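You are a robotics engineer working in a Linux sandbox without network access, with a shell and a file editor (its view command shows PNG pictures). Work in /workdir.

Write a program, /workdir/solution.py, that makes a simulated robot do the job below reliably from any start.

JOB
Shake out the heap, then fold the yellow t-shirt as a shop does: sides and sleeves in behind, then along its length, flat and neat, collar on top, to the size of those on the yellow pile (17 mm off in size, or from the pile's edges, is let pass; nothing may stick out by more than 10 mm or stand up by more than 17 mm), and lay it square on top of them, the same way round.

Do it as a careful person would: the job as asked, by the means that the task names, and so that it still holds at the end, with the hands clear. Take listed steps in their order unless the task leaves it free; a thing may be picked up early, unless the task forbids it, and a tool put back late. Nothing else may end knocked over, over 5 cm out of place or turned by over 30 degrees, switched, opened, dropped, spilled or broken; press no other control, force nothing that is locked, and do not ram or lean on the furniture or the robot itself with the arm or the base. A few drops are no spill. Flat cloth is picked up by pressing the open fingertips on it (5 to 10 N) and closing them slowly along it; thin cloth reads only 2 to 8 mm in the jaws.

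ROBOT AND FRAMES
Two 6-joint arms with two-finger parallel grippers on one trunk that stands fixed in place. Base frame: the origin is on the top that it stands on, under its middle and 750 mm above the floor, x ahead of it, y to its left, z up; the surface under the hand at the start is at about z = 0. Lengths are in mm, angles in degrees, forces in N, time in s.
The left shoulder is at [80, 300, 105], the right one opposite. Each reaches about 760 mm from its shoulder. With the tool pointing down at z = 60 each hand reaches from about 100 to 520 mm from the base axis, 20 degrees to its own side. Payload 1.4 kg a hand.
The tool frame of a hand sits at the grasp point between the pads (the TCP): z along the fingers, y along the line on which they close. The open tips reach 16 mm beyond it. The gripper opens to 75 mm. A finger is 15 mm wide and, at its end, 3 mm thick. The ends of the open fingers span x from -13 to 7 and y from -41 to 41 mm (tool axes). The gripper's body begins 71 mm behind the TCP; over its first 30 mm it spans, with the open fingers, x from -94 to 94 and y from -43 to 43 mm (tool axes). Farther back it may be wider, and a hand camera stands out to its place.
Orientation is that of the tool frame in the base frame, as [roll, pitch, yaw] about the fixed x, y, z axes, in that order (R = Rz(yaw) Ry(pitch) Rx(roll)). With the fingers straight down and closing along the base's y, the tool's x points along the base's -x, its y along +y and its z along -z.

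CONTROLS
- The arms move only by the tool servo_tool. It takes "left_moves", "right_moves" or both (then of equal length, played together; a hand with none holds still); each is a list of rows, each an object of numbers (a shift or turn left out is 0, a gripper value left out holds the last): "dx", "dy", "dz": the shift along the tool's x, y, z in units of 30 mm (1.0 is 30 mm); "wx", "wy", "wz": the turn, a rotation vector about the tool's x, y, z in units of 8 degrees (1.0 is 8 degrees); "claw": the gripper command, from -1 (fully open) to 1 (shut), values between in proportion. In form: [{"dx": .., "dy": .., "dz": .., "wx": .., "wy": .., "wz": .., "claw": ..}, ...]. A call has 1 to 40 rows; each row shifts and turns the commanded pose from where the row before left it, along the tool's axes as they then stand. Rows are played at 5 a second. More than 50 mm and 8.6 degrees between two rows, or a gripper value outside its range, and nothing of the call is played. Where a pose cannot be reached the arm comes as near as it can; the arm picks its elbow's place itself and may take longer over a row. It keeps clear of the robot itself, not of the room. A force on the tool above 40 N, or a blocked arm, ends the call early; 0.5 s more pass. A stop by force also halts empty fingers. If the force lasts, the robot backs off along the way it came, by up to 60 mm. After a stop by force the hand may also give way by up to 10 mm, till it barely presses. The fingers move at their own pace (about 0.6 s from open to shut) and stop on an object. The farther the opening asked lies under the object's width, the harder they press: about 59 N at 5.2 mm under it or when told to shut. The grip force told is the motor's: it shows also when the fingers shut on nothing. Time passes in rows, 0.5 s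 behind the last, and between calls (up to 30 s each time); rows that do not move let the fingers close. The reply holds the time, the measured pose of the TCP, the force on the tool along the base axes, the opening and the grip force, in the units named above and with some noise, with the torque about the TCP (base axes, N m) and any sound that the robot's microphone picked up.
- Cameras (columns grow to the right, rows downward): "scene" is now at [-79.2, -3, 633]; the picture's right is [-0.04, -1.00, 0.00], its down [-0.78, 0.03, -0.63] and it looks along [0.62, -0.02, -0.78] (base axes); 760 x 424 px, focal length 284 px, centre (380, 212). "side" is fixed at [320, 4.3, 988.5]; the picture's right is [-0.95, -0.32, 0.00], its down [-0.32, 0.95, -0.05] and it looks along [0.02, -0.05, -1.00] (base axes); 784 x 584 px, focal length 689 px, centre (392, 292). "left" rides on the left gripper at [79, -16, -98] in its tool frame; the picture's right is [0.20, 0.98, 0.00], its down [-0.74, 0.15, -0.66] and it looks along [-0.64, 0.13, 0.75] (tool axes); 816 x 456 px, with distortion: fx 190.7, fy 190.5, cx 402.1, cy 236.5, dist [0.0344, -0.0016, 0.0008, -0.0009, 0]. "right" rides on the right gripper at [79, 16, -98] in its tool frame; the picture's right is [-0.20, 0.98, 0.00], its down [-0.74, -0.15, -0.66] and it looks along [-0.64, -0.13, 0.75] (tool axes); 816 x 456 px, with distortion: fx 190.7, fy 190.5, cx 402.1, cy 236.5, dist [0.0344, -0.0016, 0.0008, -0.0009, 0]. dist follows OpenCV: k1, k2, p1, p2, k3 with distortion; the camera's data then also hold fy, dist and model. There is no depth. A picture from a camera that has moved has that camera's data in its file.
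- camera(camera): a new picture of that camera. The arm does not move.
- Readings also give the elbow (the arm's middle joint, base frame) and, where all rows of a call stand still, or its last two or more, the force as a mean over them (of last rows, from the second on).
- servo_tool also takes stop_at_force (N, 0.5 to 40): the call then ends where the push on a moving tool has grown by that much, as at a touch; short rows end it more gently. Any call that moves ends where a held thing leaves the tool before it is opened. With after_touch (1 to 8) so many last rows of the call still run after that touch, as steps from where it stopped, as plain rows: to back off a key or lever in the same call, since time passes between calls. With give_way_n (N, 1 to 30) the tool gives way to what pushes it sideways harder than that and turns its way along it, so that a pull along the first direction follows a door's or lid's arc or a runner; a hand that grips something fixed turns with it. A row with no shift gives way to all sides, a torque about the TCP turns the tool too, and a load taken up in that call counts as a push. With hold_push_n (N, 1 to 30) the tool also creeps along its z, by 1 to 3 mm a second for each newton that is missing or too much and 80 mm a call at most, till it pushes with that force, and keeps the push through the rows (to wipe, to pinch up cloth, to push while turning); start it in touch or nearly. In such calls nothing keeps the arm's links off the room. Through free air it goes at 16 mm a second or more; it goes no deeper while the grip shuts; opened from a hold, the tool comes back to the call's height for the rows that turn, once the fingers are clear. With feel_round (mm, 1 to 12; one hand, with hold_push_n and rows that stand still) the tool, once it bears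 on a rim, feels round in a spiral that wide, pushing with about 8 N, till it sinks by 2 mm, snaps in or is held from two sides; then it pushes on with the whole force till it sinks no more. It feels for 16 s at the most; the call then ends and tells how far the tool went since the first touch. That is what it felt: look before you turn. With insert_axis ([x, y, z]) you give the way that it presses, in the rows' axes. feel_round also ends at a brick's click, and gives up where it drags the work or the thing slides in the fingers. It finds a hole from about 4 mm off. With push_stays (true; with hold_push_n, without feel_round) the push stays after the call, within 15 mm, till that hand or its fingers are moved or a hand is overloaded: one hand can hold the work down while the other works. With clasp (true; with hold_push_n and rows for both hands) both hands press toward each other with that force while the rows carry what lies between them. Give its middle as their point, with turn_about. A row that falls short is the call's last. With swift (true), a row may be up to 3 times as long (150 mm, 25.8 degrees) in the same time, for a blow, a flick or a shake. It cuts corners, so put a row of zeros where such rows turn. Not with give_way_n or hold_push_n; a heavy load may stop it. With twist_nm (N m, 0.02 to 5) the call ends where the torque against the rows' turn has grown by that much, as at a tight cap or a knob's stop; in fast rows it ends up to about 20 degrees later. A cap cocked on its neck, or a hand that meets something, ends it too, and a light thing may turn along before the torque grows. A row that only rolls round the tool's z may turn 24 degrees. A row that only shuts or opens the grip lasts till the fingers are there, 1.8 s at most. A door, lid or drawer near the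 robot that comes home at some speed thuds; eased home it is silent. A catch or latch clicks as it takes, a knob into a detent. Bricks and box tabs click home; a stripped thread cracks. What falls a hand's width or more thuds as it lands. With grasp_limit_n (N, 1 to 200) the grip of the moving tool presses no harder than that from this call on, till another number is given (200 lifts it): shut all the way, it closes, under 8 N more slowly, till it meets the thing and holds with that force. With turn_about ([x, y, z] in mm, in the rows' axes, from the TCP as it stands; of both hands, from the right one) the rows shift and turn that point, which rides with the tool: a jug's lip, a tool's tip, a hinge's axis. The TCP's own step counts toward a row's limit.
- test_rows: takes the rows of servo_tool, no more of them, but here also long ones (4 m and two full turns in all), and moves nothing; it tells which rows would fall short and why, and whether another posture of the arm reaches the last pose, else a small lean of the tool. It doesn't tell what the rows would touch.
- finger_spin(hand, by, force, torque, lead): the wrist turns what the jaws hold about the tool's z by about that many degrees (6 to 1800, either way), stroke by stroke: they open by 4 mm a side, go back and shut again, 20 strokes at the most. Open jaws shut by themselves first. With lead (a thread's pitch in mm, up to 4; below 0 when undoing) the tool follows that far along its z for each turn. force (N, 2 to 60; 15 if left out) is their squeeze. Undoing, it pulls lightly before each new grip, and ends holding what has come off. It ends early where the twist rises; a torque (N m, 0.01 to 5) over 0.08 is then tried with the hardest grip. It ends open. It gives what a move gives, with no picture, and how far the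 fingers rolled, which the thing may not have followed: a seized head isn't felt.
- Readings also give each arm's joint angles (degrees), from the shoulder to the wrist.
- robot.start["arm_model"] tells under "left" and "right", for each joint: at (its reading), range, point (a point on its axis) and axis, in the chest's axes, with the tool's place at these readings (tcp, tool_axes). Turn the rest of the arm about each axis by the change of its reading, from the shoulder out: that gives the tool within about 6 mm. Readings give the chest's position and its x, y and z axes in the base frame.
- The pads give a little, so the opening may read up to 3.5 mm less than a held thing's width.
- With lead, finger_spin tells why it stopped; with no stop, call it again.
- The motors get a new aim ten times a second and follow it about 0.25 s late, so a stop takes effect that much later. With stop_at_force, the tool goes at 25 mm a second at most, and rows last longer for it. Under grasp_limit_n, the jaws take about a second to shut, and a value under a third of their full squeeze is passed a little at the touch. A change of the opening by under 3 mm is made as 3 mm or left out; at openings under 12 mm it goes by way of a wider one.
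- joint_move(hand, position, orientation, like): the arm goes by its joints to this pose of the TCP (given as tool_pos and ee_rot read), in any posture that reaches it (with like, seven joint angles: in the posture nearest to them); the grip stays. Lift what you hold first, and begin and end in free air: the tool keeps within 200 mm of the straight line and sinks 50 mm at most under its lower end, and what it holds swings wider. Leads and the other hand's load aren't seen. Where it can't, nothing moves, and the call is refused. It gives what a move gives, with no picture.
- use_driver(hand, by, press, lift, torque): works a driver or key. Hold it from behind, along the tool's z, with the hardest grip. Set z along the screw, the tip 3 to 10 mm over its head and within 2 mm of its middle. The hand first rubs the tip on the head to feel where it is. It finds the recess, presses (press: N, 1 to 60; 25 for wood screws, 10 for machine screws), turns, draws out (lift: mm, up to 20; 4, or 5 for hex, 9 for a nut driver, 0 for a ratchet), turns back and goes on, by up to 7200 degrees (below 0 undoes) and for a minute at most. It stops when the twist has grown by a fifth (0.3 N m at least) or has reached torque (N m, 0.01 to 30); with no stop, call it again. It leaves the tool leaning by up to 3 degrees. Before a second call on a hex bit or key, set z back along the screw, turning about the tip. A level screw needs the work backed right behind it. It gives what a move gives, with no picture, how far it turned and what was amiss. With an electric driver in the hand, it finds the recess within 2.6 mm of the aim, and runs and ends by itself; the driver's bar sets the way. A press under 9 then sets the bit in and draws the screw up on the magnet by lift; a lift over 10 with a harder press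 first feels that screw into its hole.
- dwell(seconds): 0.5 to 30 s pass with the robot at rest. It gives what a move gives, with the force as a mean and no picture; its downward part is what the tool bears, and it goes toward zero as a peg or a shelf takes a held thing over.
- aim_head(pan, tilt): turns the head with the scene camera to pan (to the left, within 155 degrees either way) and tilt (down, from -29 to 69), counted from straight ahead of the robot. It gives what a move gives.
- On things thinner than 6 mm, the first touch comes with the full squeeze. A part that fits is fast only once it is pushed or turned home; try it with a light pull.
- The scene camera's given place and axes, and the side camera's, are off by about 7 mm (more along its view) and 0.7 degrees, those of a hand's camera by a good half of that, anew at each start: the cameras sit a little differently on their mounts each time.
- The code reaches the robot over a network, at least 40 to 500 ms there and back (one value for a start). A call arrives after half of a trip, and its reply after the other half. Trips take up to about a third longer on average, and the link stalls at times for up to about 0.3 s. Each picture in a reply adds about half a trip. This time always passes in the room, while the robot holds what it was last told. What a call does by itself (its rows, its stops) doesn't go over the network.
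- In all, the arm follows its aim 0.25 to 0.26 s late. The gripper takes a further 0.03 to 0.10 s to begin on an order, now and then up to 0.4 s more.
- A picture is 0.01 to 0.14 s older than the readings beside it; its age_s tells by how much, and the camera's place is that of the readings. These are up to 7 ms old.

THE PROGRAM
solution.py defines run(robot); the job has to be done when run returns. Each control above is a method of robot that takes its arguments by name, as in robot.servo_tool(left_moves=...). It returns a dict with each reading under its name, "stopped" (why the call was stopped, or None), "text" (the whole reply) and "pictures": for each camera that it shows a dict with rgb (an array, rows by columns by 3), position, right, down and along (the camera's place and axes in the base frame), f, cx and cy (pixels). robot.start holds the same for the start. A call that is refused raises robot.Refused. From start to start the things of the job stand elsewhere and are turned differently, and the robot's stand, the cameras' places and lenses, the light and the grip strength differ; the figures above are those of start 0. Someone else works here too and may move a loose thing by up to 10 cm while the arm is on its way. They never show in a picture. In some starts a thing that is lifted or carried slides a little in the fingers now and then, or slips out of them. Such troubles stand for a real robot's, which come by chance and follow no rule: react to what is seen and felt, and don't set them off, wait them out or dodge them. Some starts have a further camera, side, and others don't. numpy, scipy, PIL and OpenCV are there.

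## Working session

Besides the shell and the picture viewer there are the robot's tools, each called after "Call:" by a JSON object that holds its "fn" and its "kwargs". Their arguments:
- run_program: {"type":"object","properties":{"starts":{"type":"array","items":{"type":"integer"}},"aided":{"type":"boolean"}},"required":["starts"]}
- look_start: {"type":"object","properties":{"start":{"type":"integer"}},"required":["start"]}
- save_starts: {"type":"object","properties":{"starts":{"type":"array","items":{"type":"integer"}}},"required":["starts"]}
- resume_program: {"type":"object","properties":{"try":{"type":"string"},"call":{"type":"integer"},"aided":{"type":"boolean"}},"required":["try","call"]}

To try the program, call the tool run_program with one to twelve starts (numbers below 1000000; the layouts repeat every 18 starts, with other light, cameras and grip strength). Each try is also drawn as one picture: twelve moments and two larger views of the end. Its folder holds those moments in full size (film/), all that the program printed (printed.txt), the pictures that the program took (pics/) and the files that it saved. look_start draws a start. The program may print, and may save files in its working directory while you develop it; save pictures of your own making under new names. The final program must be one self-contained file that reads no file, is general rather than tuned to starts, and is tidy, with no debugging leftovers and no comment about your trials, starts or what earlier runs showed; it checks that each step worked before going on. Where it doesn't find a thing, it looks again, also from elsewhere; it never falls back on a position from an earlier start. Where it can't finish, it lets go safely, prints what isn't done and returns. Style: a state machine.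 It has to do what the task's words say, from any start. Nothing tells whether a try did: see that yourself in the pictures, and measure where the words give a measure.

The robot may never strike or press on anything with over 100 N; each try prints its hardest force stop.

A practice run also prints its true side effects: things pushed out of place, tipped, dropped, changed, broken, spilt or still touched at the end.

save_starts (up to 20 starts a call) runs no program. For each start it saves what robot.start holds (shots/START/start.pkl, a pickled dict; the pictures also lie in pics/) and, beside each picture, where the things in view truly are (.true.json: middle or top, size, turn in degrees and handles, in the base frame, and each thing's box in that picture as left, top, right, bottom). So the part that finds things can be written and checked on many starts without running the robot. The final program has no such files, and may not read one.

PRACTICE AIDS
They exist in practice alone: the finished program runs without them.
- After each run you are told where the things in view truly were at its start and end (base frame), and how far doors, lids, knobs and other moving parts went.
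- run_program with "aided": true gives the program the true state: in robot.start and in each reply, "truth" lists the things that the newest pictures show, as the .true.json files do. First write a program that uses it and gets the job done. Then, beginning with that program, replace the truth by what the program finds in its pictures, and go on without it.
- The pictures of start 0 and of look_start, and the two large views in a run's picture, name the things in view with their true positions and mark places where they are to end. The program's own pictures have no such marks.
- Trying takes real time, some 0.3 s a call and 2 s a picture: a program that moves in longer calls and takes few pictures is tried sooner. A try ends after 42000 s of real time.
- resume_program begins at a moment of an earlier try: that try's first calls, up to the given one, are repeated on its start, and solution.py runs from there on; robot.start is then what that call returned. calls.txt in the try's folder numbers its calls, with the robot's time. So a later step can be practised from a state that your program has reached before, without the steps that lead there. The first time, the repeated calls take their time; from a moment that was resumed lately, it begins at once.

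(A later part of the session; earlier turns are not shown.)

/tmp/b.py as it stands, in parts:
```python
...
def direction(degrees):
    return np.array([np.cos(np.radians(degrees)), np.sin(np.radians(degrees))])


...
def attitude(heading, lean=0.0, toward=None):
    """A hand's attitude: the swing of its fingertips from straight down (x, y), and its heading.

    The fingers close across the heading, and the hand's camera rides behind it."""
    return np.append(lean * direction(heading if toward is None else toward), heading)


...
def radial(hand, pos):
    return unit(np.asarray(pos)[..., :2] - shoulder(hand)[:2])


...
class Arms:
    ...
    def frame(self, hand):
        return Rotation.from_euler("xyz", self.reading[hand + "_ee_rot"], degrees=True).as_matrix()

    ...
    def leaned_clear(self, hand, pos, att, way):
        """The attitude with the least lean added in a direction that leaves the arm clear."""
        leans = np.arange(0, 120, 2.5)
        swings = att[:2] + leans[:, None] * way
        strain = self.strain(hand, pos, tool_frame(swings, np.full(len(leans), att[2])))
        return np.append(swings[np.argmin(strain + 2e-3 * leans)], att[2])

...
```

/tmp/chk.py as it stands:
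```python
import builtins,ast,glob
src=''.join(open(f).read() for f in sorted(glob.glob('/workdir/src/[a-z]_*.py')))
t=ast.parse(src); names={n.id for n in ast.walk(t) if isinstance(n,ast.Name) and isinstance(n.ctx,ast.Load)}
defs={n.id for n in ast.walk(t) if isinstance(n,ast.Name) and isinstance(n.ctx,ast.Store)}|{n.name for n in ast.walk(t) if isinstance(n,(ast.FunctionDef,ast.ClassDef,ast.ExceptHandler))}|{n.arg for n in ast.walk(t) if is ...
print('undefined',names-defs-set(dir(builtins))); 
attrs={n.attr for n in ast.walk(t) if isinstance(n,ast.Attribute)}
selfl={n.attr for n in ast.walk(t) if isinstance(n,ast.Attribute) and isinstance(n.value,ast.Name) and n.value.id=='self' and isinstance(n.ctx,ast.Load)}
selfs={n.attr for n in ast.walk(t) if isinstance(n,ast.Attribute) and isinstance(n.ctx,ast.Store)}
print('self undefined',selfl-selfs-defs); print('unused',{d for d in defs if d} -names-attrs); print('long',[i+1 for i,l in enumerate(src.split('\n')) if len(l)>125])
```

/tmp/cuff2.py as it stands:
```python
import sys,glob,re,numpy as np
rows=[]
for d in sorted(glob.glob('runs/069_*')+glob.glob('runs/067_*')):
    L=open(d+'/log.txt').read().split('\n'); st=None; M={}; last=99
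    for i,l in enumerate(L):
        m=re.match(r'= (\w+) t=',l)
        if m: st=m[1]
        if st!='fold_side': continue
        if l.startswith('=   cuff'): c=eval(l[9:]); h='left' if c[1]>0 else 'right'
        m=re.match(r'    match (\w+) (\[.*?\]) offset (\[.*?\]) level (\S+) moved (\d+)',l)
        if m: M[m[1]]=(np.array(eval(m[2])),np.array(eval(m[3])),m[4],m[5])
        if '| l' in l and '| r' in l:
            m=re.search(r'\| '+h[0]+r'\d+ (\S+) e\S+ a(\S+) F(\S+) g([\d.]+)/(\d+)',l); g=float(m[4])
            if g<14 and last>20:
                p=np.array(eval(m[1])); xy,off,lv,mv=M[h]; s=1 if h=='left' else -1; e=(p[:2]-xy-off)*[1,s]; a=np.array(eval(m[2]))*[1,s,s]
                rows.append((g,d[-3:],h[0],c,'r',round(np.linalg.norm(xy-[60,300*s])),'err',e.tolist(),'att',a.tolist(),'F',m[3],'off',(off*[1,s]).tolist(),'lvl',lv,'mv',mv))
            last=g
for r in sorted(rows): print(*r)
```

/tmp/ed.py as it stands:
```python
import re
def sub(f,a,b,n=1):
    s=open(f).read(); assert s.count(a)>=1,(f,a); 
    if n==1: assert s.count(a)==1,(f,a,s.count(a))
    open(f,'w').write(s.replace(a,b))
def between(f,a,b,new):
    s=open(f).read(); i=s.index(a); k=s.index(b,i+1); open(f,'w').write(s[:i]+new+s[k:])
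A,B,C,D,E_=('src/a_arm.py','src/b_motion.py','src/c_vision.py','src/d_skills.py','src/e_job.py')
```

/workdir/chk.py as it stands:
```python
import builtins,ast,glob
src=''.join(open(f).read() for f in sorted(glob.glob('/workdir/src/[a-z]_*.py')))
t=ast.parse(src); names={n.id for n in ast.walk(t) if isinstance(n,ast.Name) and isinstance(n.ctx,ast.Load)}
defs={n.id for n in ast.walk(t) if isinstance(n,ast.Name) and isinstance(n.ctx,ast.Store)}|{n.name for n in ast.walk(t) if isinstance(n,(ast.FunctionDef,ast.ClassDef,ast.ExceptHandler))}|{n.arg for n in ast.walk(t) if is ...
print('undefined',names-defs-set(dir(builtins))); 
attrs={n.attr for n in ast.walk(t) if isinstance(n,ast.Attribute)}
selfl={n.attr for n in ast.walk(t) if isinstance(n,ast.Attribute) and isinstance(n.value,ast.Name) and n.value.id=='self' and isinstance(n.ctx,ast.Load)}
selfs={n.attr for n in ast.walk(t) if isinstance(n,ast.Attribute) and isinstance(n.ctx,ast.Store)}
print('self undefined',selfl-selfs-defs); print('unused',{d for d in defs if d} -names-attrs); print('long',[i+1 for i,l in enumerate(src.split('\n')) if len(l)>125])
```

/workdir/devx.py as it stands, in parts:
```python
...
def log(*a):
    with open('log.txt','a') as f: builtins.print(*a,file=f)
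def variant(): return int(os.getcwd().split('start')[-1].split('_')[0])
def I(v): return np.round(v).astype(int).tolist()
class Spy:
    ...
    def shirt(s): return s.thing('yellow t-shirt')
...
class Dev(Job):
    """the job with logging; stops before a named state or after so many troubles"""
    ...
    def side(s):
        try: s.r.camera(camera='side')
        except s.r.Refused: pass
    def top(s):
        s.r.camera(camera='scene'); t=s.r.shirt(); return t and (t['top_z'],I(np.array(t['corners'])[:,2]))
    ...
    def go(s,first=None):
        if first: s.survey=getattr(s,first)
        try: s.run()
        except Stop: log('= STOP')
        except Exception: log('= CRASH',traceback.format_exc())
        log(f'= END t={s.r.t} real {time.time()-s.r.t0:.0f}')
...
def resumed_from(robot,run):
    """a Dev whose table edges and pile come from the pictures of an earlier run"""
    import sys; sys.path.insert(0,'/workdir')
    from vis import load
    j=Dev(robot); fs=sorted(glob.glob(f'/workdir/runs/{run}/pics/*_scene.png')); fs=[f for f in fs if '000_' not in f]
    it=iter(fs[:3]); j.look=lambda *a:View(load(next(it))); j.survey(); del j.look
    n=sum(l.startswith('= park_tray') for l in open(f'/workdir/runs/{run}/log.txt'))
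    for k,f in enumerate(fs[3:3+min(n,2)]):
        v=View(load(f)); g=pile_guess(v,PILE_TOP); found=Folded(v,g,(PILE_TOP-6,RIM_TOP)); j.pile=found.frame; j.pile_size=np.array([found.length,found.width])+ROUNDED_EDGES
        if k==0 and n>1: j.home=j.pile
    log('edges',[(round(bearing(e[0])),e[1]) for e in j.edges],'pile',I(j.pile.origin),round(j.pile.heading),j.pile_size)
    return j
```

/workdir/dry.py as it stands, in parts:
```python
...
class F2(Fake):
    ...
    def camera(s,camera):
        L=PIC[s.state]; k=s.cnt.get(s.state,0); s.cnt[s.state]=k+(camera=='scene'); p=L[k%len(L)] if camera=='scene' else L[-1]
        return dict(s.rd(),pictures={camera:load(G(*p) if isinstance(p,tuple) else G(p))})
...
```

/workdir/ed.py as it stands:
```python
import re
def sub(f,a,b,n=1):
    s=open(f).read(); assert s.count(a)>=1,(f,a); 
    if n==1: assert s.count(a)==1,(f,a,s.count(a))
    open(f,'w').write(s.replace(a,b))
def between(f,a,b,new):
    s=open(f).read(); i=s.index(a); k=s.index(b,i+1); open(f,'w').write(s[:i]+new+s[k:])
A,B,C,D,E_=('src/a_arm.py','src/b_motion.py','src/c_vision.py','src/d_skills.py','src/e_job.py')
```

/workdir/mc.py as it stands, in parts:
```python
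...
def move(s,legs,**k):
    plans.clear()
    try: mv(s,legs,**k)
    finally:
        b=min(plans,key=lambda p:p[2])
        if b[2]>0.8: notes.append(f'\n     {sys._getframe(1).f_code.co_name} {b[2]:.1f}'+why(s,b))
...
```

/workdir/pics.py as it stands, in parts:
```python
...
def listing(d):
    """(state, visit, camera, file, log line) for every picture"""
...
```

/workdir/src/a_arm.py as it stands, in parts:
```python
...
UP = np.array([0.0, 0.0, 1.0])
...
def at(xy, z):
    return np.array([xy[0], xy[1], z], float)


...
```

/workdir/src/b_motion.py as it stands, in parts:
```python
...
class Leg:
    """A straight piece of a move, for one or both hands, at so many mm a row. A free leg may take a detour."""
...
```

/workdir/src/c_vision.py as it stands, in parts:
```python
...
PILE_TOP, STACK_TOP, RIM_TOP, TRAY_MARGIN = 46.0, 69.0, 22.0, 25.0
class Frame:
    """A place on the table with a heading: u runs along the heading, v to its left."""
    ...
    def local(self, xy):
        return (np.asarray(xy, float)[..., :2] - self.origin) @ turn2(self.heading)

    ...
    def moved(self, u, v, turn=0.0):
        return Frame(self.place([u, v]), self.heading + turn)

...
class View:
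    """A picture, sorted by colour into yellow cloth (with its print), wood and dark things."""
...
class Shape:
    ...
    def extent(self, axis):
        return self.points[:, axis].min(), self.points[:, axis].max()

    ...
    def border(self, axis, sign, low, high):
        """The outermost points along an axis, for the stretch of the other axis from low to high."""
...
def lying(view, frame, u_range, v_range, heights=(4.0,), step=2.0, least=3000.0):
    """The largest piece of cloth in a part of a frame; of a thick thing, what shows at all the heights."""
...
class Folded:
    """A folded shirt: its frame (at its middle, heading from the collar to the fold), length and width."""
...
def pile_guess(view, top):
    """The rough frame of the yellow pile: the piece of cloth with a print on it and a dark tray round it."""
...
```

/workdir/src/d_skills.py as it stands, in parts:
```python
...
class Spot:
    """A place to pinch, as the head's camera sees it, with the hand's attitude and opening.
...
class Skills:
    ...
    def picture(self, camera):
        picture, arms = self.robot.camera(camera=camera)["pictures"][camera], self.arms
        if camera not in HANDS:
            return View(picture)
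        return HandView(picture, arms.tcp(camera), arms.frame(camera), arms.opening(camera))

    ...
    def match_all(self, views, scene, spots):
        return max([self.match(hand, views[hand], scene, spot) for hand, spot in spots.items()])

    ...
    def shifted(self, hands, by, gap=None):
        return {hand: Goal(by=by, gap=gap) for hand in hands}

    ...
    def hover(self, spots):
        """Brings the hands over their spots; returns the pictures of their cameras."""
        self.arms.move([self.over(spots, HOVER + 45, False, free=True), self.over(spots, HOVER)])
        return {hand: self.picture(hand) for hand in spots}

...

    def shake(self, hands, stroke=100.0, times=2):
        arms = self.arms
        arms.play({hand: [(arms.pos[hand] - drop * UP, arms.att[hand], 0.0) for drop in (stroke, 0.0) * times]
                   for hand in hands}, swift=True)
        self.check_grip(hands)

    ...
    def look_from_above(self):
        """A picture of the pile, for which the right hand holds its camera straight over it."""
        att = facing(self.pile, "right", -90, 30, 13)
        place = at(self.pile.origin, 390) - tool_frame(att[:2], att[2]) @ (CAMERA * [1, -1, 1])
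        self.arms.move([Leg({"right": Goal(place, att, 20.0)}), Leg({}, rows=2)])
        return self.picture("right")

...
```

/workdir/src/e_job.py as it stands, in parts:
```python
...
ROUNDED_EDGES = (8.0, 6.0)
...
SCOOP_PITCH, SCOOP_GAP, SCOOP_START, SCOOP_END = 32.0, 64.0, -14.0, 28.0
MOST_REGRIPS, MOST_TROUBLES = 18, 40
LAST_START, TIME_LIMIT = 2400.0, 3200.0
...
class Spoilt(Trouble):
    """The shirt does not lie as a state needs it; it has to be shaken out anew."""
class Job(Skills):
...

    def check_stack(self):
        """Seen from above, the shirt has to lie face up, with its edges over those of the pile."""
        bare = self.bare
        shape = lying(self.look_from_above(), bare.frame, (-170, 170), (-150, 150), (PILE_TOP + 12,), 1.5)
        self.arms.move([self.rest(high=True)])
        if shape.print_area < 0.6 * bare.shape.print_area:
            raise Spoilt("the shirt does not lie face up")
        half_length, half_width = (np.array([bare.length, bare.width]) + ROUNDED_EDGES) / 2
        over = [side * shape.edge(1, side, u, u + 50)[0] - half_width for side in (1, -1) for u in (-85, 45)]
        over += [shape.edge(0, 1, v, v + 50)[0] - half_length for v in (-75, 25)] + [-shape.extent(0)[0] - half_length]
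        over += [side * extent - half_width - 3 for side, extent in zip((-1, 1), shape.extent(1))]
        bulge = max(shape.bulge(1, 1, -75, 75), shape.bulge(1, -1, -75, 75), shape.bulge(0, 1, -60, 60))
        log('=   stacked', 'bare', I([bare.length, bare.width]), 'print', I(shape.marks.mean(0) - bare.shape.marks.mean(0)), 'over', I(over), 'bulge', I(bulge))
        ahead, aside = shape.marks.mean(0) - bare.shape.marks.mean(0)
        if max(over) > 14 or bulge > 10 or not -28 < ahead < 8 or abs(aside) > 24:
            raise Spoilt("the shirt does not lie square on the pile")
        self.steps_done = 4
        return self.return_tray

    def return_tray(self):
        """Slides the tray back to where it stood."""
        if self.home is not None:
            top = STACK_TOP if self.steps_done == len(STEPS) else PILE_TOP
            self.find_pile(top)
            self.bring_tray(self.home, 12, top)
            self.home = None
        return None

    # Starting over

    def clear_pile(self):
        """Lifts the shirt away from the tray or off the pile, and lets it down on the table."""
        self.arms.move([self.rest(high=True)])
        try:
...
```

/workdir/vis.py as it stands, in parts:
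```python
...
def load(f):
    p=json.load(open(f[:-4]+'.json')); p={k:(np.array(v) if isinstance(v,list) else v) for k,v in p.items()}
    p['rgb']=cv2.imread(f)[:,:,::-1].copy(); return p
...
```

```bash
cd /workdir && sed -i "s/c=eval(l\[9:\])/c=eval(l[9:].split(']')[0]+']')/" /tmp/cuff2.py && python /tmp/cuff2.py | sed 's/, /,/g'
```

```text
0.0 216 r [340,-207] r 431 err [7,-4] att [38,-15,-18] F [1,2,4] off [22,6] lvl 4 mv 14
0.0 225 l [356,193] r 395 err [6,-4] att [34,-12,-17] F [2,0,3] off [26,2] lvl -10 mv 11
0.0 232 l [330,205] r 388 err [8,-5] att [35,-7,-8] F [0,-1,4] off [28,8] lvl -1 mv 8
0.0 234 r [338,-235] r 418 err [5,5] att [39,-12,-15] F [-3,-1,6] off [18,1] lvl 3 mv 6
0.0 234 r [352,-187] r 443 err [7,-5] att [25,-4,-5] F [0,1,5] off [12,0] lvl 2 mv 5
0.0 246 l [380,171] r 475 err [5,-6] att [31,-18,-27] F [0,-1,3] off [15,-16] lvl 2 mv 8
0.0 246 l [384,171] r 479 err [4,-3] att [34,-12,-17] F [1,0,4] off [14,-16] lvl 1 mv 3
0.0 246 l [390,175] r 484 err [6,-6] att [35,-22,-30] F [1,0,2] off [14,-21] lvl 3 mv 6
0.0 248 r [324,-235] r 470 err [7,-4] att [27,-32,-44] F [0,1,4] off [12,-32] lvl 2 mv 7
1.1 229 r [340,-191] r 405 err [4,-6] att [20,-3,-1] F [0,0,5] off [28,14] lvl -2 mv 3
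1.2 225 l [354,195] r 393 err [7,-4] att [35,-8,-10] F [1,0,2] off [28,2] lvl -12 mv 8
1.5 237 l [336,211] r 382 err [9,-4] att [20,0,7] F [0,0,7] off [6,0] lvl -5 mv 6
1.6 234 l [332,223] r 406 err [5,-3] att [34,-11,-14] F [2,0,2] off [12,-10] lvl -4 mv 6
1.6 234 l [370,189] r 449 err [5,-5] att [30,-3,-2] F [-1,0,5] off [11,-9] lvl -5 mv 4
1.7 224 l [348,205] r 448 err [1,-4] att [37,-18,-23] F [1,0,2] off [15,10] lvl 2 mv 2
1.7 226 l [364,183] r 436 err [1,-3] att [39,-12,-15] F [1,0,2] off [8,2] lvl -1 mv 4
1.7 233 r [340,-167] r 457 err [5,-5] att [36,-20,-26] F [1,0,2] off [3,-14] lvl 7 mv 8
1.7 245 r [364,-183] r 471 err [5,-5] att [32,-26,-37] F [-1,0,2] off [18,-15] lvl 8 mv 8
1.8 248 r [324,-243] r 472 err [6,-2] att [28,-12,-19] F [2,1,4] off [8,-27] lvl 1 mv 2
1.8 249 l [332,237] r 409 err [5,-5] att [20,-2,1] F [-1,0,5] off [0,15] lvl -1 mv 2
1.9 234 r [318,-213] r 404 err [6,-5] att [29,-7,-10] F [0,1,4] off [10,2] lvl 2 mv 2
1.9 242 l [346,203] r 421 err [7,-3] att [20,-2,-1] F [0,0,5] off [22,3] lvl 0 mv 2
2.0 220 l [354,175] r 424 err [8,-5] att [25,-5,-7] F [-1,0,5] off [22,9] lvl -5 mv 6
2.0 223 r [324,-239] r 386 err [7,-2] att [35,-3,-2] F [2,0,3] off [-4,20] lvl -2 mv 8
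2.0 226 r [348,-209] r 451 err [4,-8] att [28,-13,-22] F [1,0,6] off [3,-14] lvl 10 mv 3
2.0 241 l [320,245] r 402 err [4,-4] att [20,-3,-3] F [1,-1,7] off [18,-4] lvl 1 mv 2
2.0 244 l [348,193] r 414 err [7,-3] att [29,-9,-14] F [-1,0,4] off [21,-8] lvl -2 mv 8
2.0 244 r [326,-223] r 435 err [5,-3] att [23,-10,-19] F [-1,1,5] off [9,-2] lvl 8 mv 5
2.0 248 l [274,231] r 295 err [3,-4] att [1,-2,22] F [-2,1,8] off [-9,30] lvl -2 mv 0
2.1 224 r [330,-183] r 404 err [12,-6] att [25,-5,-7] F [2,1,4] off [12,-9] lvl -3 mv 3
2.2 217 l [360,191] r 430 err [5,-5] att [25,-1,2] F [0,0,4] off [14,5] lvl -4 mv 3
2.2 223 l [354,193] r 442 err [5,-3] att [37,-17,-23] F [2,-1,2] off [14,-28] lvl 7 mv 9
2.2 229 l [320,229] r 389 err [7,-4] att [33,-14,-20] F [-2,0,5] off [32,6] lvl 3 mv 5
2.3 224 r [332,-189] r 405 err [3,-3] att [35,-8,-10] F [0,0,3] off [18,-9] lvl -4 mv 3
2.3 232 l [302,229] r 354 err [1,-4] att [0,-2,5] F [0,-1,7] off [12,4] lvl -2 mv 0
2.3 233 l [360,195] r 419 err [5,-6] att [20,0,6] F [1,0,6] off [0,18] lvl -5 mv 3
2.3 234 r [338,-237] r 418 err [3,-5] att [24,-8,-14] F [0,1,4] off [10,2] lvl 2 mv 3
2.3 239 l [324,239] r 397 err [5,-2] att [15,-2,0] F [-2,0,7] off [2,2] lvl -1 mv 0
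2.3 245 l [318,245] r 355 err [2,-3] att [0,-2,7] F [0,1,7] off [2,0] lvl -2 mv 0
2.4 216 l [344,223] r 427 err [6,-6] att [25,-2,0] F [0,-1,4] off [-10,-9] lvl -4 mv 2
2.4 216 r [306,-233] r 387 err [5,-5] att [15,-2,0] F [-1,0,7] off [8,9] lvl -1 mv 7
2.4 223 l [356,193] r 440 err [8,-2] att [37,-16,-21] F [2,0,3] off [10,-27] lvl 5 mv 5
2.4 223 r [366,-193] r 453 err [8,-4] att [24,-10,-19] F [0,-1,6] off [-5,18] lvl -0 mv 5
2.5 230 l [276,223] r 288 err [5,-1] att [1,-2,20] F [1,1,6] off [-6,-4] lvl -2 mv 3
2.6 225 r [328,-203] r 402 err [10,-7] att [15,-3,-3] F [0,1,5] off [12,6] lvl -8 mv 6
2.6 242 r [316,-231] r 384 err [6,-5] att [25,-2,1] F [-1,1,4] off [20,2] lvl -4 mv 11
2.7 216 r [338,-211] r 428 err [4,-6] att [28,-11,-18] F [1,0,4] off [9,9] lvl 3 mv 3
2.7 217 l [344,201] r 415 err [4,-6] att [20,-5,-9] F [0,-1,5] off [10,4] lvl -4 mv 3
2.7 217 r [344,-187] r 439 err [1,-6] att [28,-13,-22] F [0,0,5] off [6,6] lvl -3 mv 4
2.7 248 l [284,225] r 299 err [4,-4] att [1,-2,19] F [0,1,8] off [-9,30] lvl -3 mv 0
2.8 232 r [306,-229] r 411 err [2,-2] att [10,-3,-5] F [0,0,6] off [2,-10] lvl -1 mv 8
2.8 249 r [332,-207] r 424 err [6,-5] att [29,-11,-17] F [1,1,4] off [10,-15] lvl 4 mv 6
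2.9 248 r [302,-225] r 462 err [7,-5] att [22,-29,-50] F [0,1,5] off [-3,-32] lvl 1 mv 4
3.1 216 l [366,193] r 456 err [9,-6] att [25,-3,-3] F [2,0,5] off [-10,-8] lvl -3 mv 0
3.1 239 r [312,-231] r 390 err [2,-5] att [5,-1,7] F [-1,0,6] off [2,0] lvl -2 mv 5
3.2 241 r [342,-191] r 408 err [3,-4] att [24,-8,-13] F [-2,0,4] off [24,4] lvl -1 mv 3
3.5 220 r [314,-221] r 399 err [5,-5] att [15,-3,-3] F [-1,0,6] off [18,4] lvl -0 mv 8
3.6 248 r [310,-211] r 467 err [5,-5] att [26,-32,-48] F [0,0,4] off [2,-36] lvl 1 mv 5
4.2 217 r [344,-191] r 437 err [2,-7] att [29,-10,-15] F [-1,0,4] off [4,6] lvl -3 mv 4
4.2 224 l [328,237] r 421 err [5,-2] att [37,-18,-23] F [0,-1,3] off [9,16] lvl 1 mv 5
```

```bash
cd /workdir && python - <<'E'
exec(open('/workdir/ed.py').read())
sub(D,'''    def shake(self, hands''','''    def nudge(self, view, edge, by):
        """Pushes the shirt on the pile inward with the flanks of the open fingers, at a frame that points out of its edge."""
        place, out = edge.place([30, 0]), at(direction(edge.heading), 0.0)
        att = self.arms.leaned_clear("right", at(place, PILE_TOP + 50), attitude(edge.heading), radial("right", place))
        spots = {"right": Spot(place, att, 44.0, (PILE_TOP + 10,), PILE_TOP - 3, edge.origin)}
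        self.match_all(self.hover(spots), view, spots)
        self.arms.move([self.over(spots, 0.0, pace=15), Leg(self.shifted(spots, -(23 + by) * out), pace=6), Leg({}, rows=2)])
        self.side()
        log('=   pushed', self.top(), self.picture("right") and '')
        self.arms.move([Leg(self.shifted(spots, 18 * out), pace=15), Leg(self.shifted(spots, 75 * UP))])

    def shake(self, hands''')
between(E_,"    def check_stack(self):","    def return_tray(self):",'''    def check_stack(self):
        """Seen from above, the shirt has to lie face up, with its edges over those of the pile."""
        bare, view = self.bare, self.look_from_above()
        shape = lying(view, bare.frame, (-170, 170), (-150, 150), (PILE_TOP + 12,), 1.5)
        if shape.print_area < 0.6 * bare.shape.print_area:
            raise Spoilt("the shirt does not lie face up")
        half = (np.array([bare.length, bare.width]) + ROUNDED_EDGES) / 2
        self.proud, self.view = [], view
        for axis, sign, middle, reach in ((1, 1, -60, 38), (1, -1, -60, 38), (1, 1, 65, 42), (1, -1, 65, 42), (0, 1, 0, 75)):
            place = np.full(2, float(middle))
            place[axis] = sign * np.percentile(sign * shape.border(axis, sign, middle - reach, middle + reach)[:, axis], 90)
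            self.proud.append((abs(place[axis]) - half[axis], bare.frame.moved(*place, 90 * axis * sign)))
        over = max(amount for amount, _ in self.proud)
        collar = -shape.extent(0)[0] - half[0]
        bulge = max(shape.bulge(1, 1, -75, 75), shape.bulge(1, -1, -75, 75), shape.bulge(0, 1, -60, 60))
        ahead, aside = shape.marks.mean(0) - bare.shape.marks.mean(0)
        log('=   stacked', 'bare', I([bare.length, bare.width]), 'print', I([ahead, aside]), 'over', I([p[0] for p in self.proud]), 'collar', I(collar), 'bulge', I(bulge))
        if 9 < over < 35 and self.nudges < MOST_NUDGES:
            return self.square_up
        if max(over, collar) > 14 or bulge > 10 or not -33 < ahead < 8 or abs(aside) > 24:
            raise Spoilt("the shirt does not lie square on the pile")
        self.steps_done = 4
        return self.return_tray

    def square_up(self):
        """Pushes the edge that stands out farthest flush with the pile's."""
        amount, edge = max(self.proud, key=lambda entry: entry[0])
        self.offset["right"], self.level["right"] = np.zeros(2), self.pile_level
        self.nudge(self.view, edge, amount + 3)
        self.nudges += 1
        return self.check_stack

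''')
sub(E_,"MOST_REGRIPS, MOST_TROUBLES = 18, 40","MOST_REGRIPS, MOST_NUDGES, MOST_TROUBLES = 18, 4, 40")
E
grep -n "^= " runs/069_start249/log.txt | tail -22; grep -n "^= " runs/069_start234/log.txt | grep -A12 sight_pile; tail -5 runs/069_start249/calls.txt; grep -n "camera" runs/069_start249/calls.txt | tail -14
```

```text
160:=   corners [[373, 103], [388, -85]] across [59, -51]
165:=   corners [[355, 121], [371, -92]] across [59, -51]
170:= flatten t=213.8 #113
177:= check_folded t=230.3 #119
184:=   bundle [210, 182, 181] [405, 6] misfit [-15, 3] bulge 4
185:= fetch_tray t=230.3 #121
199:=   tray [-3, -8] 1 twist 0
200:= sight_pile t=248.9 #134
210:=   felt right [5, 4] -3
216:=   felt left [1, 6] 2
218:= stack t=277.7 #149
221:=   fold end [-99, 71]
222:=   fold end [-103, -64]
234:=   across [73, -65]
240:= flatten_stack t=310.2 #163
242:=   top (87.0, [55, 60, 69, 59])
249:=   top (78.0, [55, 48, 60, 58])
251:= check_stack t=335.9 #171
260:=   stacked bare [220, 176] print [-6, -6] over [-9, -7, 13, 8, 5, -2, -11, 14, -10] bulge 3
261:= return_tray t=342.8 #175
279:=   tray [-15, 6] 5 twist -1
280:= END t=358.9 real 3611
272:= sight_pile t=306.1 #179
282:=   felt right [0, -9] -2
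288:=   felt left [-1, -3] 1
290:= stack t=334.3 #194
293:=   fold end [-99, 70]
294:=   fold end [-103, -76]
307:=   across [71, -76]
313:= flatten_stack t=367.6 #209
315:=   top (83.0, [72, 71, 75, 51])
322:=   top (78.0, [67, 65, 54, 50])
324:= check_stack t=393.0 #217
333:=   stacked bare [220, 179] print [-21, 21] over [16, -4, 2, 4, 1, -1, 2, 3, 14] bulge 6
334:= TROUBLE Spoilt the shirt does not lie square on the pile | line []
184 353.7 s servo_tool
185 355.4 s servo_tool
186 357.7 s servo_tool
187 358.9 s aim_head
188 359.0 s camera
142:142 263.1 s camera
147:147 273.4 s camera
151:151 279.2 s camera
153:153 283.4 s camera
154:154 283.6 s camera
160:160 301.5 s camera
162:162 305.3 s camera
164:164 310.3 s camera
170:170 334.3 s camera
172:172 336.0 s camera
174:174 339.6 s camera
178:178 345.1 s camera
180:180 347.8 s camera
188:188 359.0 s camera
```

```bash
cd /workdir && cat >> devx.py <<'E'
def resumed_at_pile(robot,run,which=0):
    """a Dev that knows the pile as the run's sight_pile saw it"""
    j=resumed_from(robot,run); from vis import load; from pics import listing
    d='/workdir/runs/'+run; A=[e for e in listing(d) if e[0]=='sight_pile']; A=[e for e in A if e[1]==sorted({e[1] for e in A})[which]]
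    v=View(load([e for e in A if e[2]=='scene'][0][3])); j.pile=Folded(v,pile_guess(v,PILE_TOP),(PILE_TOP-6,RIM_TOP)).frame
    j.bare=Folded(View(load([e for e in A if e[2]=='right'][0][3])),j.pile,(PILE_TOP-13,))
    txt=open(d+'/log.txt').read().split('= sight_pile')[which+1].split('= stack')[0]; off,lev={},{}
    for h,o,l in re.findall(r'felt (\w+) (\[.*?\]) (\S+)',txt): off[h]=np.array(eval(o),float); lev[h]=float(l)
    j.on_pile=(off,lev); j.nudges=0; j.steps_done=3; j.pile_level=lev['right']; return j
def in_pile(s):
    T=s.r.truth or []; t=s.r.shirt(); P=[p for p in T if p['name'].startswith('folded yellow')]
    if not t or not P: return None
    p=max(P,key=lambda t:t['centre'][2]); f=Frame(p['centre'],p['yaw']-90); c=np.array(t['corners']); c=np.c_[f.local(c),c[:,2]]
    c=c[np.argsort(2*(c[:,0]>0)+(c[:,1]<0))]
    return f"top {t['top_z']} corners {I(c)} neck {I(f.local(np.array(t['neck'])))} centre {I(f.local(np.array(t['centre'])))} pile {p['centre'][:2]} {p['yaw']}".replace(', ',',')
def _top(s):
    s.r.camera(camera='scene'); return in_pile(s)
Dev.top=_top
E
python - <<'E'
exec(open('/workdir/ed.py').read())
sub(E_,"""        if 9 < over < 35""","""        log('=   truly', self.top())
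        if 9 < over < 35""")
E
cat > solution.py <<'E'
exec(open('/workdir/devx.py').read())
@guarded
def run(robot):
    j=resumed_at_pile(robot,f'069_start{variant()}'); j.limit=2000; j.max_troubles=1; j.stop_at='return_tray'; j.go('check_stack')
    j.nudges=9; j.troubles=0; j.go('flatten_stack')
E
python chk.py
```

```text
undefined {'log', 'I'}
self undefined {'pile_level'}
unused {'run', '_', 'Job'}
long [954, 1089, 1333, 1408, 1476, 1591]
```

Call:
{"fn": "resume_program", "kwargs": {"try": "069_start249", "call": 171, "aided": true}}

```text
start 249: the program ran to its end; ended at 410 s after 60 calls; force stops 0; side effects: rs tray was pushed out of place; picture: runs/070_start249/film.png
truly, at the start (base frame, mm): yellow t-shirt middle [335.0, 71.0, 33.0], its own corners (two of the hem, then the upper outer ends) [[356.0, 85.0, 1.0], [331.0, 39.0, 2.0], [340.0, -20.0, 1.0], [303.0, 132.0, 1.0]], the middle of its top edge [328.0, 45.0, 69.0], 18% lying open; folded yellow t-shirt middle [286.0, -261.0, 35.0], turned 74.0 degrees; folded yellow t-shirt middle [287.0, -254.0, 14.0], turned 72.0 degrees; stock tray middle [286.0, -258.0, 11.0], turned 73.0 degrees
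truly, at the end (base frame, mm): yellow t-shirt middle [413.0, -227.0, 58.0], its own corners (two of the hem, then the upper outer ends) [[310.0, -282.0, 52.0], [313.0, -211.0, 51.0], [377.0, -274.0, 67.0], [366.0, -201.0, 66.0]], the middle of its top edge [305.0, -244.0, 51.0], 27% lying open; folded yellow t-shirt middle [397.0, -216.0, 35.0], turned 91.0 degrees; folded yellow t-shirt middle [395.0, -211.0, 14.0], turned 89.0 degrees; stock tray middle [395.0, -213.0, 11.0], turned 90.0 degrees
```

```bash
cd /workdir && cat runs/070_start249/log.txt | tail -80 && ls runs/070_start249 runs/070_start249/pics | head -80
```

```text
 #23 [67s t=] camera side  [[310,-280,54],[313,-210,51],[376,-273,69],[366,-200,66]] n[305,-243,50] open 0.26 top 78.0
    TRUTH {"name": "yellow t-shirt", "centre": [412.0, -227.0, 59.0], "corners": [[306.0, -144.0, 55.0], [329.0, -326.0, 48.0], [511.0, -298.0, 60.0], [490.0, -128.0, 58.0]], "top_z": 78.0, "own_corners": [[310.0, -280.0, 54.0], [313.0, -210.0, 51.0], [376.0, -273.0, 69.0], [366.0, -200.0, 66.0]], "lies_open": 0.26, "neck": [305.0, -243.0, 50.0]}
    TRUTH {"name": "folded yellow t-shirt", "centre": [397.0, -216.0, 35.0], "size": [189.0, 229.0, 21.0], "yaw": 91.0, "tilt": 0, "foot_top_z": [25.0, 46.0]}
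    TRUTH {"name": "folded yellow t-shirt", "centre": [395.0, -211.0, 14.0], "size": [189.0, 229.0, 21.0], "yaw": 89.0, "tilt": 0, "foot_top_z": [2.0, 26.0]}
    TRUTH {"name": "stock tray", "centre": [395.0, -213.0, 11.0], "size": [230.0, 280.0, 22.0], "yaw": 90.0, "tilt": 0, "foot_top_z": [0.0, 22.0]}
 #24 [68s t=359.7]    | r7 [431,-281,285] e[95,61,154] a[0,0,-89] F[0,0,0] g19.9/0
 #25 [69s t=] camera right 
=   stacked bare [220, 176] print [-6, -5] over [-8, 15, -6, 9, 6] collar -11 bulge 4
 #26 [69s t=] camera scene  [[310,-280,54],[313,-210,51],[376,-273,69],[366,-200,66]] n[305,-243,50] open 0.26 top 78.0
=   truly top 78.0 corners [[-90,74,55],[-70,-109,48],[95,86,58],[113,-84,60]] neck [-92,-25] centre [15,-11] pile [397.0,-216.0] 91.0
= square_up t=359.7 #26
 #27 [70s t=361.8]    | r6 [347,-361,91] e[-88,-81,-192] a[30,13,-89] F[1,0,1] g43.8/0
 #28 [71s t=] camera right 
    match right [345, -362] offset [-6, -3] level -3 moved 7
 #29 [80s t=365.0]    | r12 [338,-325,56] e[-7,37,-30] a[0,0,-89] F[1,0,0] g43.8/0
 #30 [81s t=] camera side  [[310,-280,53],[313,-210,51],[376,-272,70],[366,-200,67]] n[305,-242,50] open 0.26 top 78.0
 #31 [83s t=] camera scene  [[310,-280,53],[313,-210,51],[376,-272,70],[366,-200,67]] n[305,-242,50] open 0.26 top 78.0
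 #32 [85s t=] camera right 
=   pushed top 78.0 corners [[-90,74,55],[-76,-102,48],[95,86,58],[113,-84,60]] neck [-92,-24] centre [15,-11] pile [397.0,-216.0] 91.0 
 #33 [93s t=366.9]    | r4 [335,-341,132] e[-3,-17,76] a[0,0,-89] F[-3,2,-2] g43.8/0
= check_stack t=366.9 #33
 #34 [94s t=] camera side  [[310,-280,53],[313,-210,51],[376,-273,69],[366,-200,66]] n[305,-242,50] open 0.26 top 78.0
    TRUTH {"name": "yellow t-shirt", "centre": [412.0, -227.0, 59.0], "corners": [[306.0, -144.0, 55.0], [329.0, -326.0, 48.0], [511.0, -298.0, 60.0], [490.0, -128.0, 58.0]], "top_z": 78.0, "own_corners": [[310.0, -280.0, 53.0], [313.0, -210.0, 51.0], [376.0, -273.0, 69.0], [366.0, -200.0, 66.0]], "lies_open": 0.26, "neck": [305.0, -242.0, 50.0]}
    TRUTH {"name": "folded yellow t-shirt", "centre": [397.0, -216.0, 35.0], "size": [189.0, 229.0, 21.0], "yaw": 91.0, "tilt": 0, "foot_top_z": [25.0, 46.0]}
    TRUTH {"name": "folded yellow t-shirt", "centre": [395.0, -211.0, 14.0], "size": [189.0, 229.0, 21.0], "yaw": 89.0, "tilt": 0, "foot_top_z": [2.0, 26.0]}
    TRUTH {"name": "stock tray", "centre": [395.0, -213.0, 11.0], "size": [230.0, 280.0, 22.0], "yaw": 90.0, "tilt": 0, "foot_top_z": [0.0, 22.0]}
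 #35 [95s t=369.0]    | r7 [432,-281,283] e[94,61,152] a[0,0,-89] F[-1,0,-1] g20.3/0
 #36 [96s t=] camera right 
=   stacked bare [220, 176] print [-6, -6] over [-8, 15, -6, 9, 5] collar -11 bulge 4
 #37 [96s t=] camera scene  [[310,-280,53],[313,-210,51],[376,-273,69],[366,-200,66]] n[305,-242,50] open 0.26 top 78.0
=   truly top 78.0 corners [[-90,74,55],[-70,-109,48],[95,86,58],[113,-84,60]] neck [-92,-24] centre [15,-11] pile [397.0,-216.0] 91.0
= square_up t=369.0 #37
 #38 [97s t=371.2]    | r6 [344,-366,88] e[-91,-85,-194] a[30,13,-89] F[3,-1,2] g43.8/0
 #39 [98s t=] camera right 
    match right [345, -362] offset [-6, -4] level -3 moved 8
 #40 [107s t=374.4]    | r12 [338,-326,56] e[-7,36,-30] a[0,0,-89] F[1,-1,0] g43.8/0
 #41 [108s t=] camera side  [[310,-280,53],[313,-210,51],[377,-272,70],[366,-200,67]] n[305,-242,50] open 0.26 top 78.0
 #42 [110s t=] camera scene  [[310,-280,53],[313,-210,51],[377,-272,70],[366,-200,67]] n[305,-242,50] open 0.26 top 78.0
 #43 [112s t=] camera right 
=   pushed top 78.0 corners [[-90,74,55],[-68,-108,49],[95,86,58],[113,-84,60]] neck [-92,-24] centre [15,-11] pile [397.0,-216.0] 91.0 
 #44 [120s t=376.3]    | r4 [334,-342,130] e[-4,-17,74] a[0,0,-89] F[-2,1,-2] g43.8/0
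= check_stack t=376.3 #44
 #45 [120s t=] camera side  [[310,-280,53],[313,-210,51],[376,-273,69],[366,-200,66]] n[305,-242,50] open 0.26 top 78.0
    TRUTH {"name": "yellow t-shirt", "centre": [412.0, -227.0, 59.0], "corners": [[306.0, -144.0, 55.0], [329.0, -326.0, 48.0], [511.0, -298.0, 60.0], [490.0, -128.0, 58.0]], "top_z": 78.0, "own_corners": [[310.0, -280.0, 53.0], [313.0, -210.0, 51.0], [376.0, -273.0, 69.0], [366.0, -200.0, 66.0]], "lies_open": 0.26, "neck": [305.0, -242.0, 50.0]}
    TRUTH {"name": "folded yellow t-shirt", "centre": [397.0, -216.0, 35.0], "size": [189.0, 229.0, 21.0], "yaw": 91.0, "tilt": 0, "foot_top_z": [25.0, 46.0]}
    TRUTH {"name": "folded yellow t-shirt", "centre": [395.0, -211.0, 14.0], "size": [189.0, 229.0, 21.0], "yaw": 89.0, "tilt": 0, "foot_top_z": [2.0, 26.0]}
    TRUTH {"name": "stock tray", "centre": [395.0, -213.0, 11.0], "size": [230.0, 280.0, 22.0], "yaw": 90.0, "tilt": 0, "foot_top_z": [0.0, 22.0]}
 #46 [122s t=378.4]    | r7 [432,-282,283] e[93,62,152] a[0,0,-89] F[1,-1,3] g19.9/0
 #47 [122s t=] camera right 
=   stacked bare [220, 176] print [-6, -6] over [-8, 15, -6, 10, 6] collar -11 bulge 3
 #48 [123s t=] camera scene  [[310,-280,53],[313,-210,51],[376,-273,69],[366,-200,66]] n[305,-242,50] open 0.26 top 78.0
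=   truly top 78.0 corners [[-90,74,55],[-70,-109,48],[95,86,58],[113,-84,60]] neck [-92,-24] centre [15,-11] pile [397.0,-216.0] 91.0
= TROUBLE Spoilt the shirt does not lie square on the pile | line []
= STOP
= END t=378.4 real 123
= flatten_stack t=378.4 #48
 #49 [123s t=] camera scene  [[310,-280,53],[313,-210,51],[376,-273,69],[366,-200,66]] n[305,-242,50] open 0.26 top 78.0
=   top top 78.0 corners [[-90,74,55],[-70,-109,48],[95,86,58],[113,-84,60]] neck [-92,-24] centre [15,-11] pile [397.0,-216.0] 91.0
 #50 [125s t=382.1]    | r13 [472,-229,134] e[38,52,-149] a[30,13,-89] F[5,1,2] g43.8/0
 #51 [139s t=384.4]    | r8 [472,-229,69] e[-1,0,-61] a[10,2,11] F[3,0,7] g43.8/0
 #52 [204s t=393.0]    | r40 [350,-278,110] e[-124,-49,57] a[0,0,11] F[4,0,2] g43.8/0
 #53 [259s t=401.6]    | r40 [449,-186,89] e[99,93,-22] a[0,0,11] F[5,2,2] g43.8/0
 #54 [269s t=403.8]    | r8 [331,-320,233] e[-117,-135,146] a[2,1,11] F[1,1,2] g43.8/0
 #55 [269s t=] camera scene  [[310,-282,52],[313,-211,51],[377,-274,67],[366,-201,66]] n[305,-244,51] open 0.27 top 77.0
=   top top 77.0 corners [[-90,74,55],[-68,-111,43],[96,86,58],[114,-85,59]] neck [-92,-26] centre [16,-11] pile [397.0,-216.0] 91.0
 #56 [270s t=405.7]    | l5 [268,321,403] e[-4,2,5] a[61,6,5] F[0,0,1] g47.9/0 | r5 [267,-321,398] e[-63,-1,168] a[26,-2,-4] F[-1,0,-4] g43.8/0
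= check_stack t=405.7 #56
 #57 [271s t=] camera side  [[310,-282,52],[313,-211,51],[377,-274,67],[366,-201,66]] n[305,-244,51] open 0.27 top 77.0
    TRUTH {"name": "yellow t-shirt", "centre": [413.0, -227.0, 58.0], "corners": [[306.0, -144.0, 55.0], [331.0, -328.0, 43.0], [512.0, -299.0, 59.0], [491.0, -128.0, 58.0]], "top_z": 77.0, "own_corners": [[310.0, -282.0, 52.0], [313.0, -211.0, 51.0], [377.0, -274.0, 67.0], [366.0, -201.0, 66.0]], "lies_open": 0.27, "neck": [305.0, -244.0, 51.0]}
    TRUTH {"name": "folded yellow t-shirt", "centre": [397.0, -216.0, 35.0], "size": [189.0, 229.0, 21.0], "yaw": 91.0, "tilt": 0, "foot_top_z": [25.0, 46.0]}
    TRUTH {"name": "folded yellow t-shirt", "centre": [395.0, -211.0, 14.0], "size": [189.0, 229.0, 21.0], "yaw": 89.0, "tilt": 0, "foot_top_z": [2.0, 26.0]}
    TRUTH {"name": "stock tray", "centre": [395.0, -213.0, 11.0], "size": [230.0, 280.0, 22.0], "yaw": 90.0, "tilt": 0, "foot_top_z": [0.0, 22.0]}
 #58 [273s t=409.3]    | r14 [432,-281,284] e[162,39,-116] a[62,-6,-5] F[-1,0,0] g19.9/0
 #59 [274s t=] camera right 
=   stacked bare [220, 176] print [-4, -9] over [-9, 18, -6, 10, 6] collar -10 bulge 6
 #60 [275s t=] camera scene  [[310,-282,52],[313,-211,51],[377,-274,67],[366,-201,66]] n[305,-244,51] open 0.27 top 77.0
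=   truly top 77.0 corners [[-90,74,55],[-68,-111,43],[96,86,58],[114,-85,59]] neck [-92,-26] centre [16,-11] pile [397.0,-216.0] 91.0
= TROUBLE Spoilt the shirt does not lie square on the pile | line []
= STOP
= END t=409.3 real 275
runs/070_start249:
calls.txt
film
film.png
log.txt
pics
printed.txt
solution.py

runs/070_start249/pics:
206_side.json
206_side.png
208_right.json
208_right.png
210_scene.json
210_scene.png
212_right.json
212_right.png
214_side.json
214_side.png
215_scene.json
215_scene.png
216_right.json
216_right.png
218_side.json
218_side.png
220_right.json
220_right.png
221_scene.json
221_scene.png
223_right.json
223_right.png
225_side.json
225_side.png
226_scene.json
226_scene.png
227_right.json
227_right.png
229_side.json
229_side.png
231_right.json
231_right.png
232_scene.json
232_scene.png
234_right.json
234_right.png
236_side.json
236_side.png
237_scene.json
237_scene.png
238_right.json
238_right.png
240_side.json
240_side.png
242_right.json
242_right.png
243_scene.json
243_scene.png
245_right.json
245_right.png
247_side.json
247_side.png
248_scene.json
248_scene.png
249_right.json
249_right.png
251_side.json
251_side.png
253_right.json
253_right.png
254_scene.json
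254_scene.png
255_scene.json
255_scene.png
262_scene.json
262_scene.png
264_side.json
264_side.png
266_right.json
266_right.png
```

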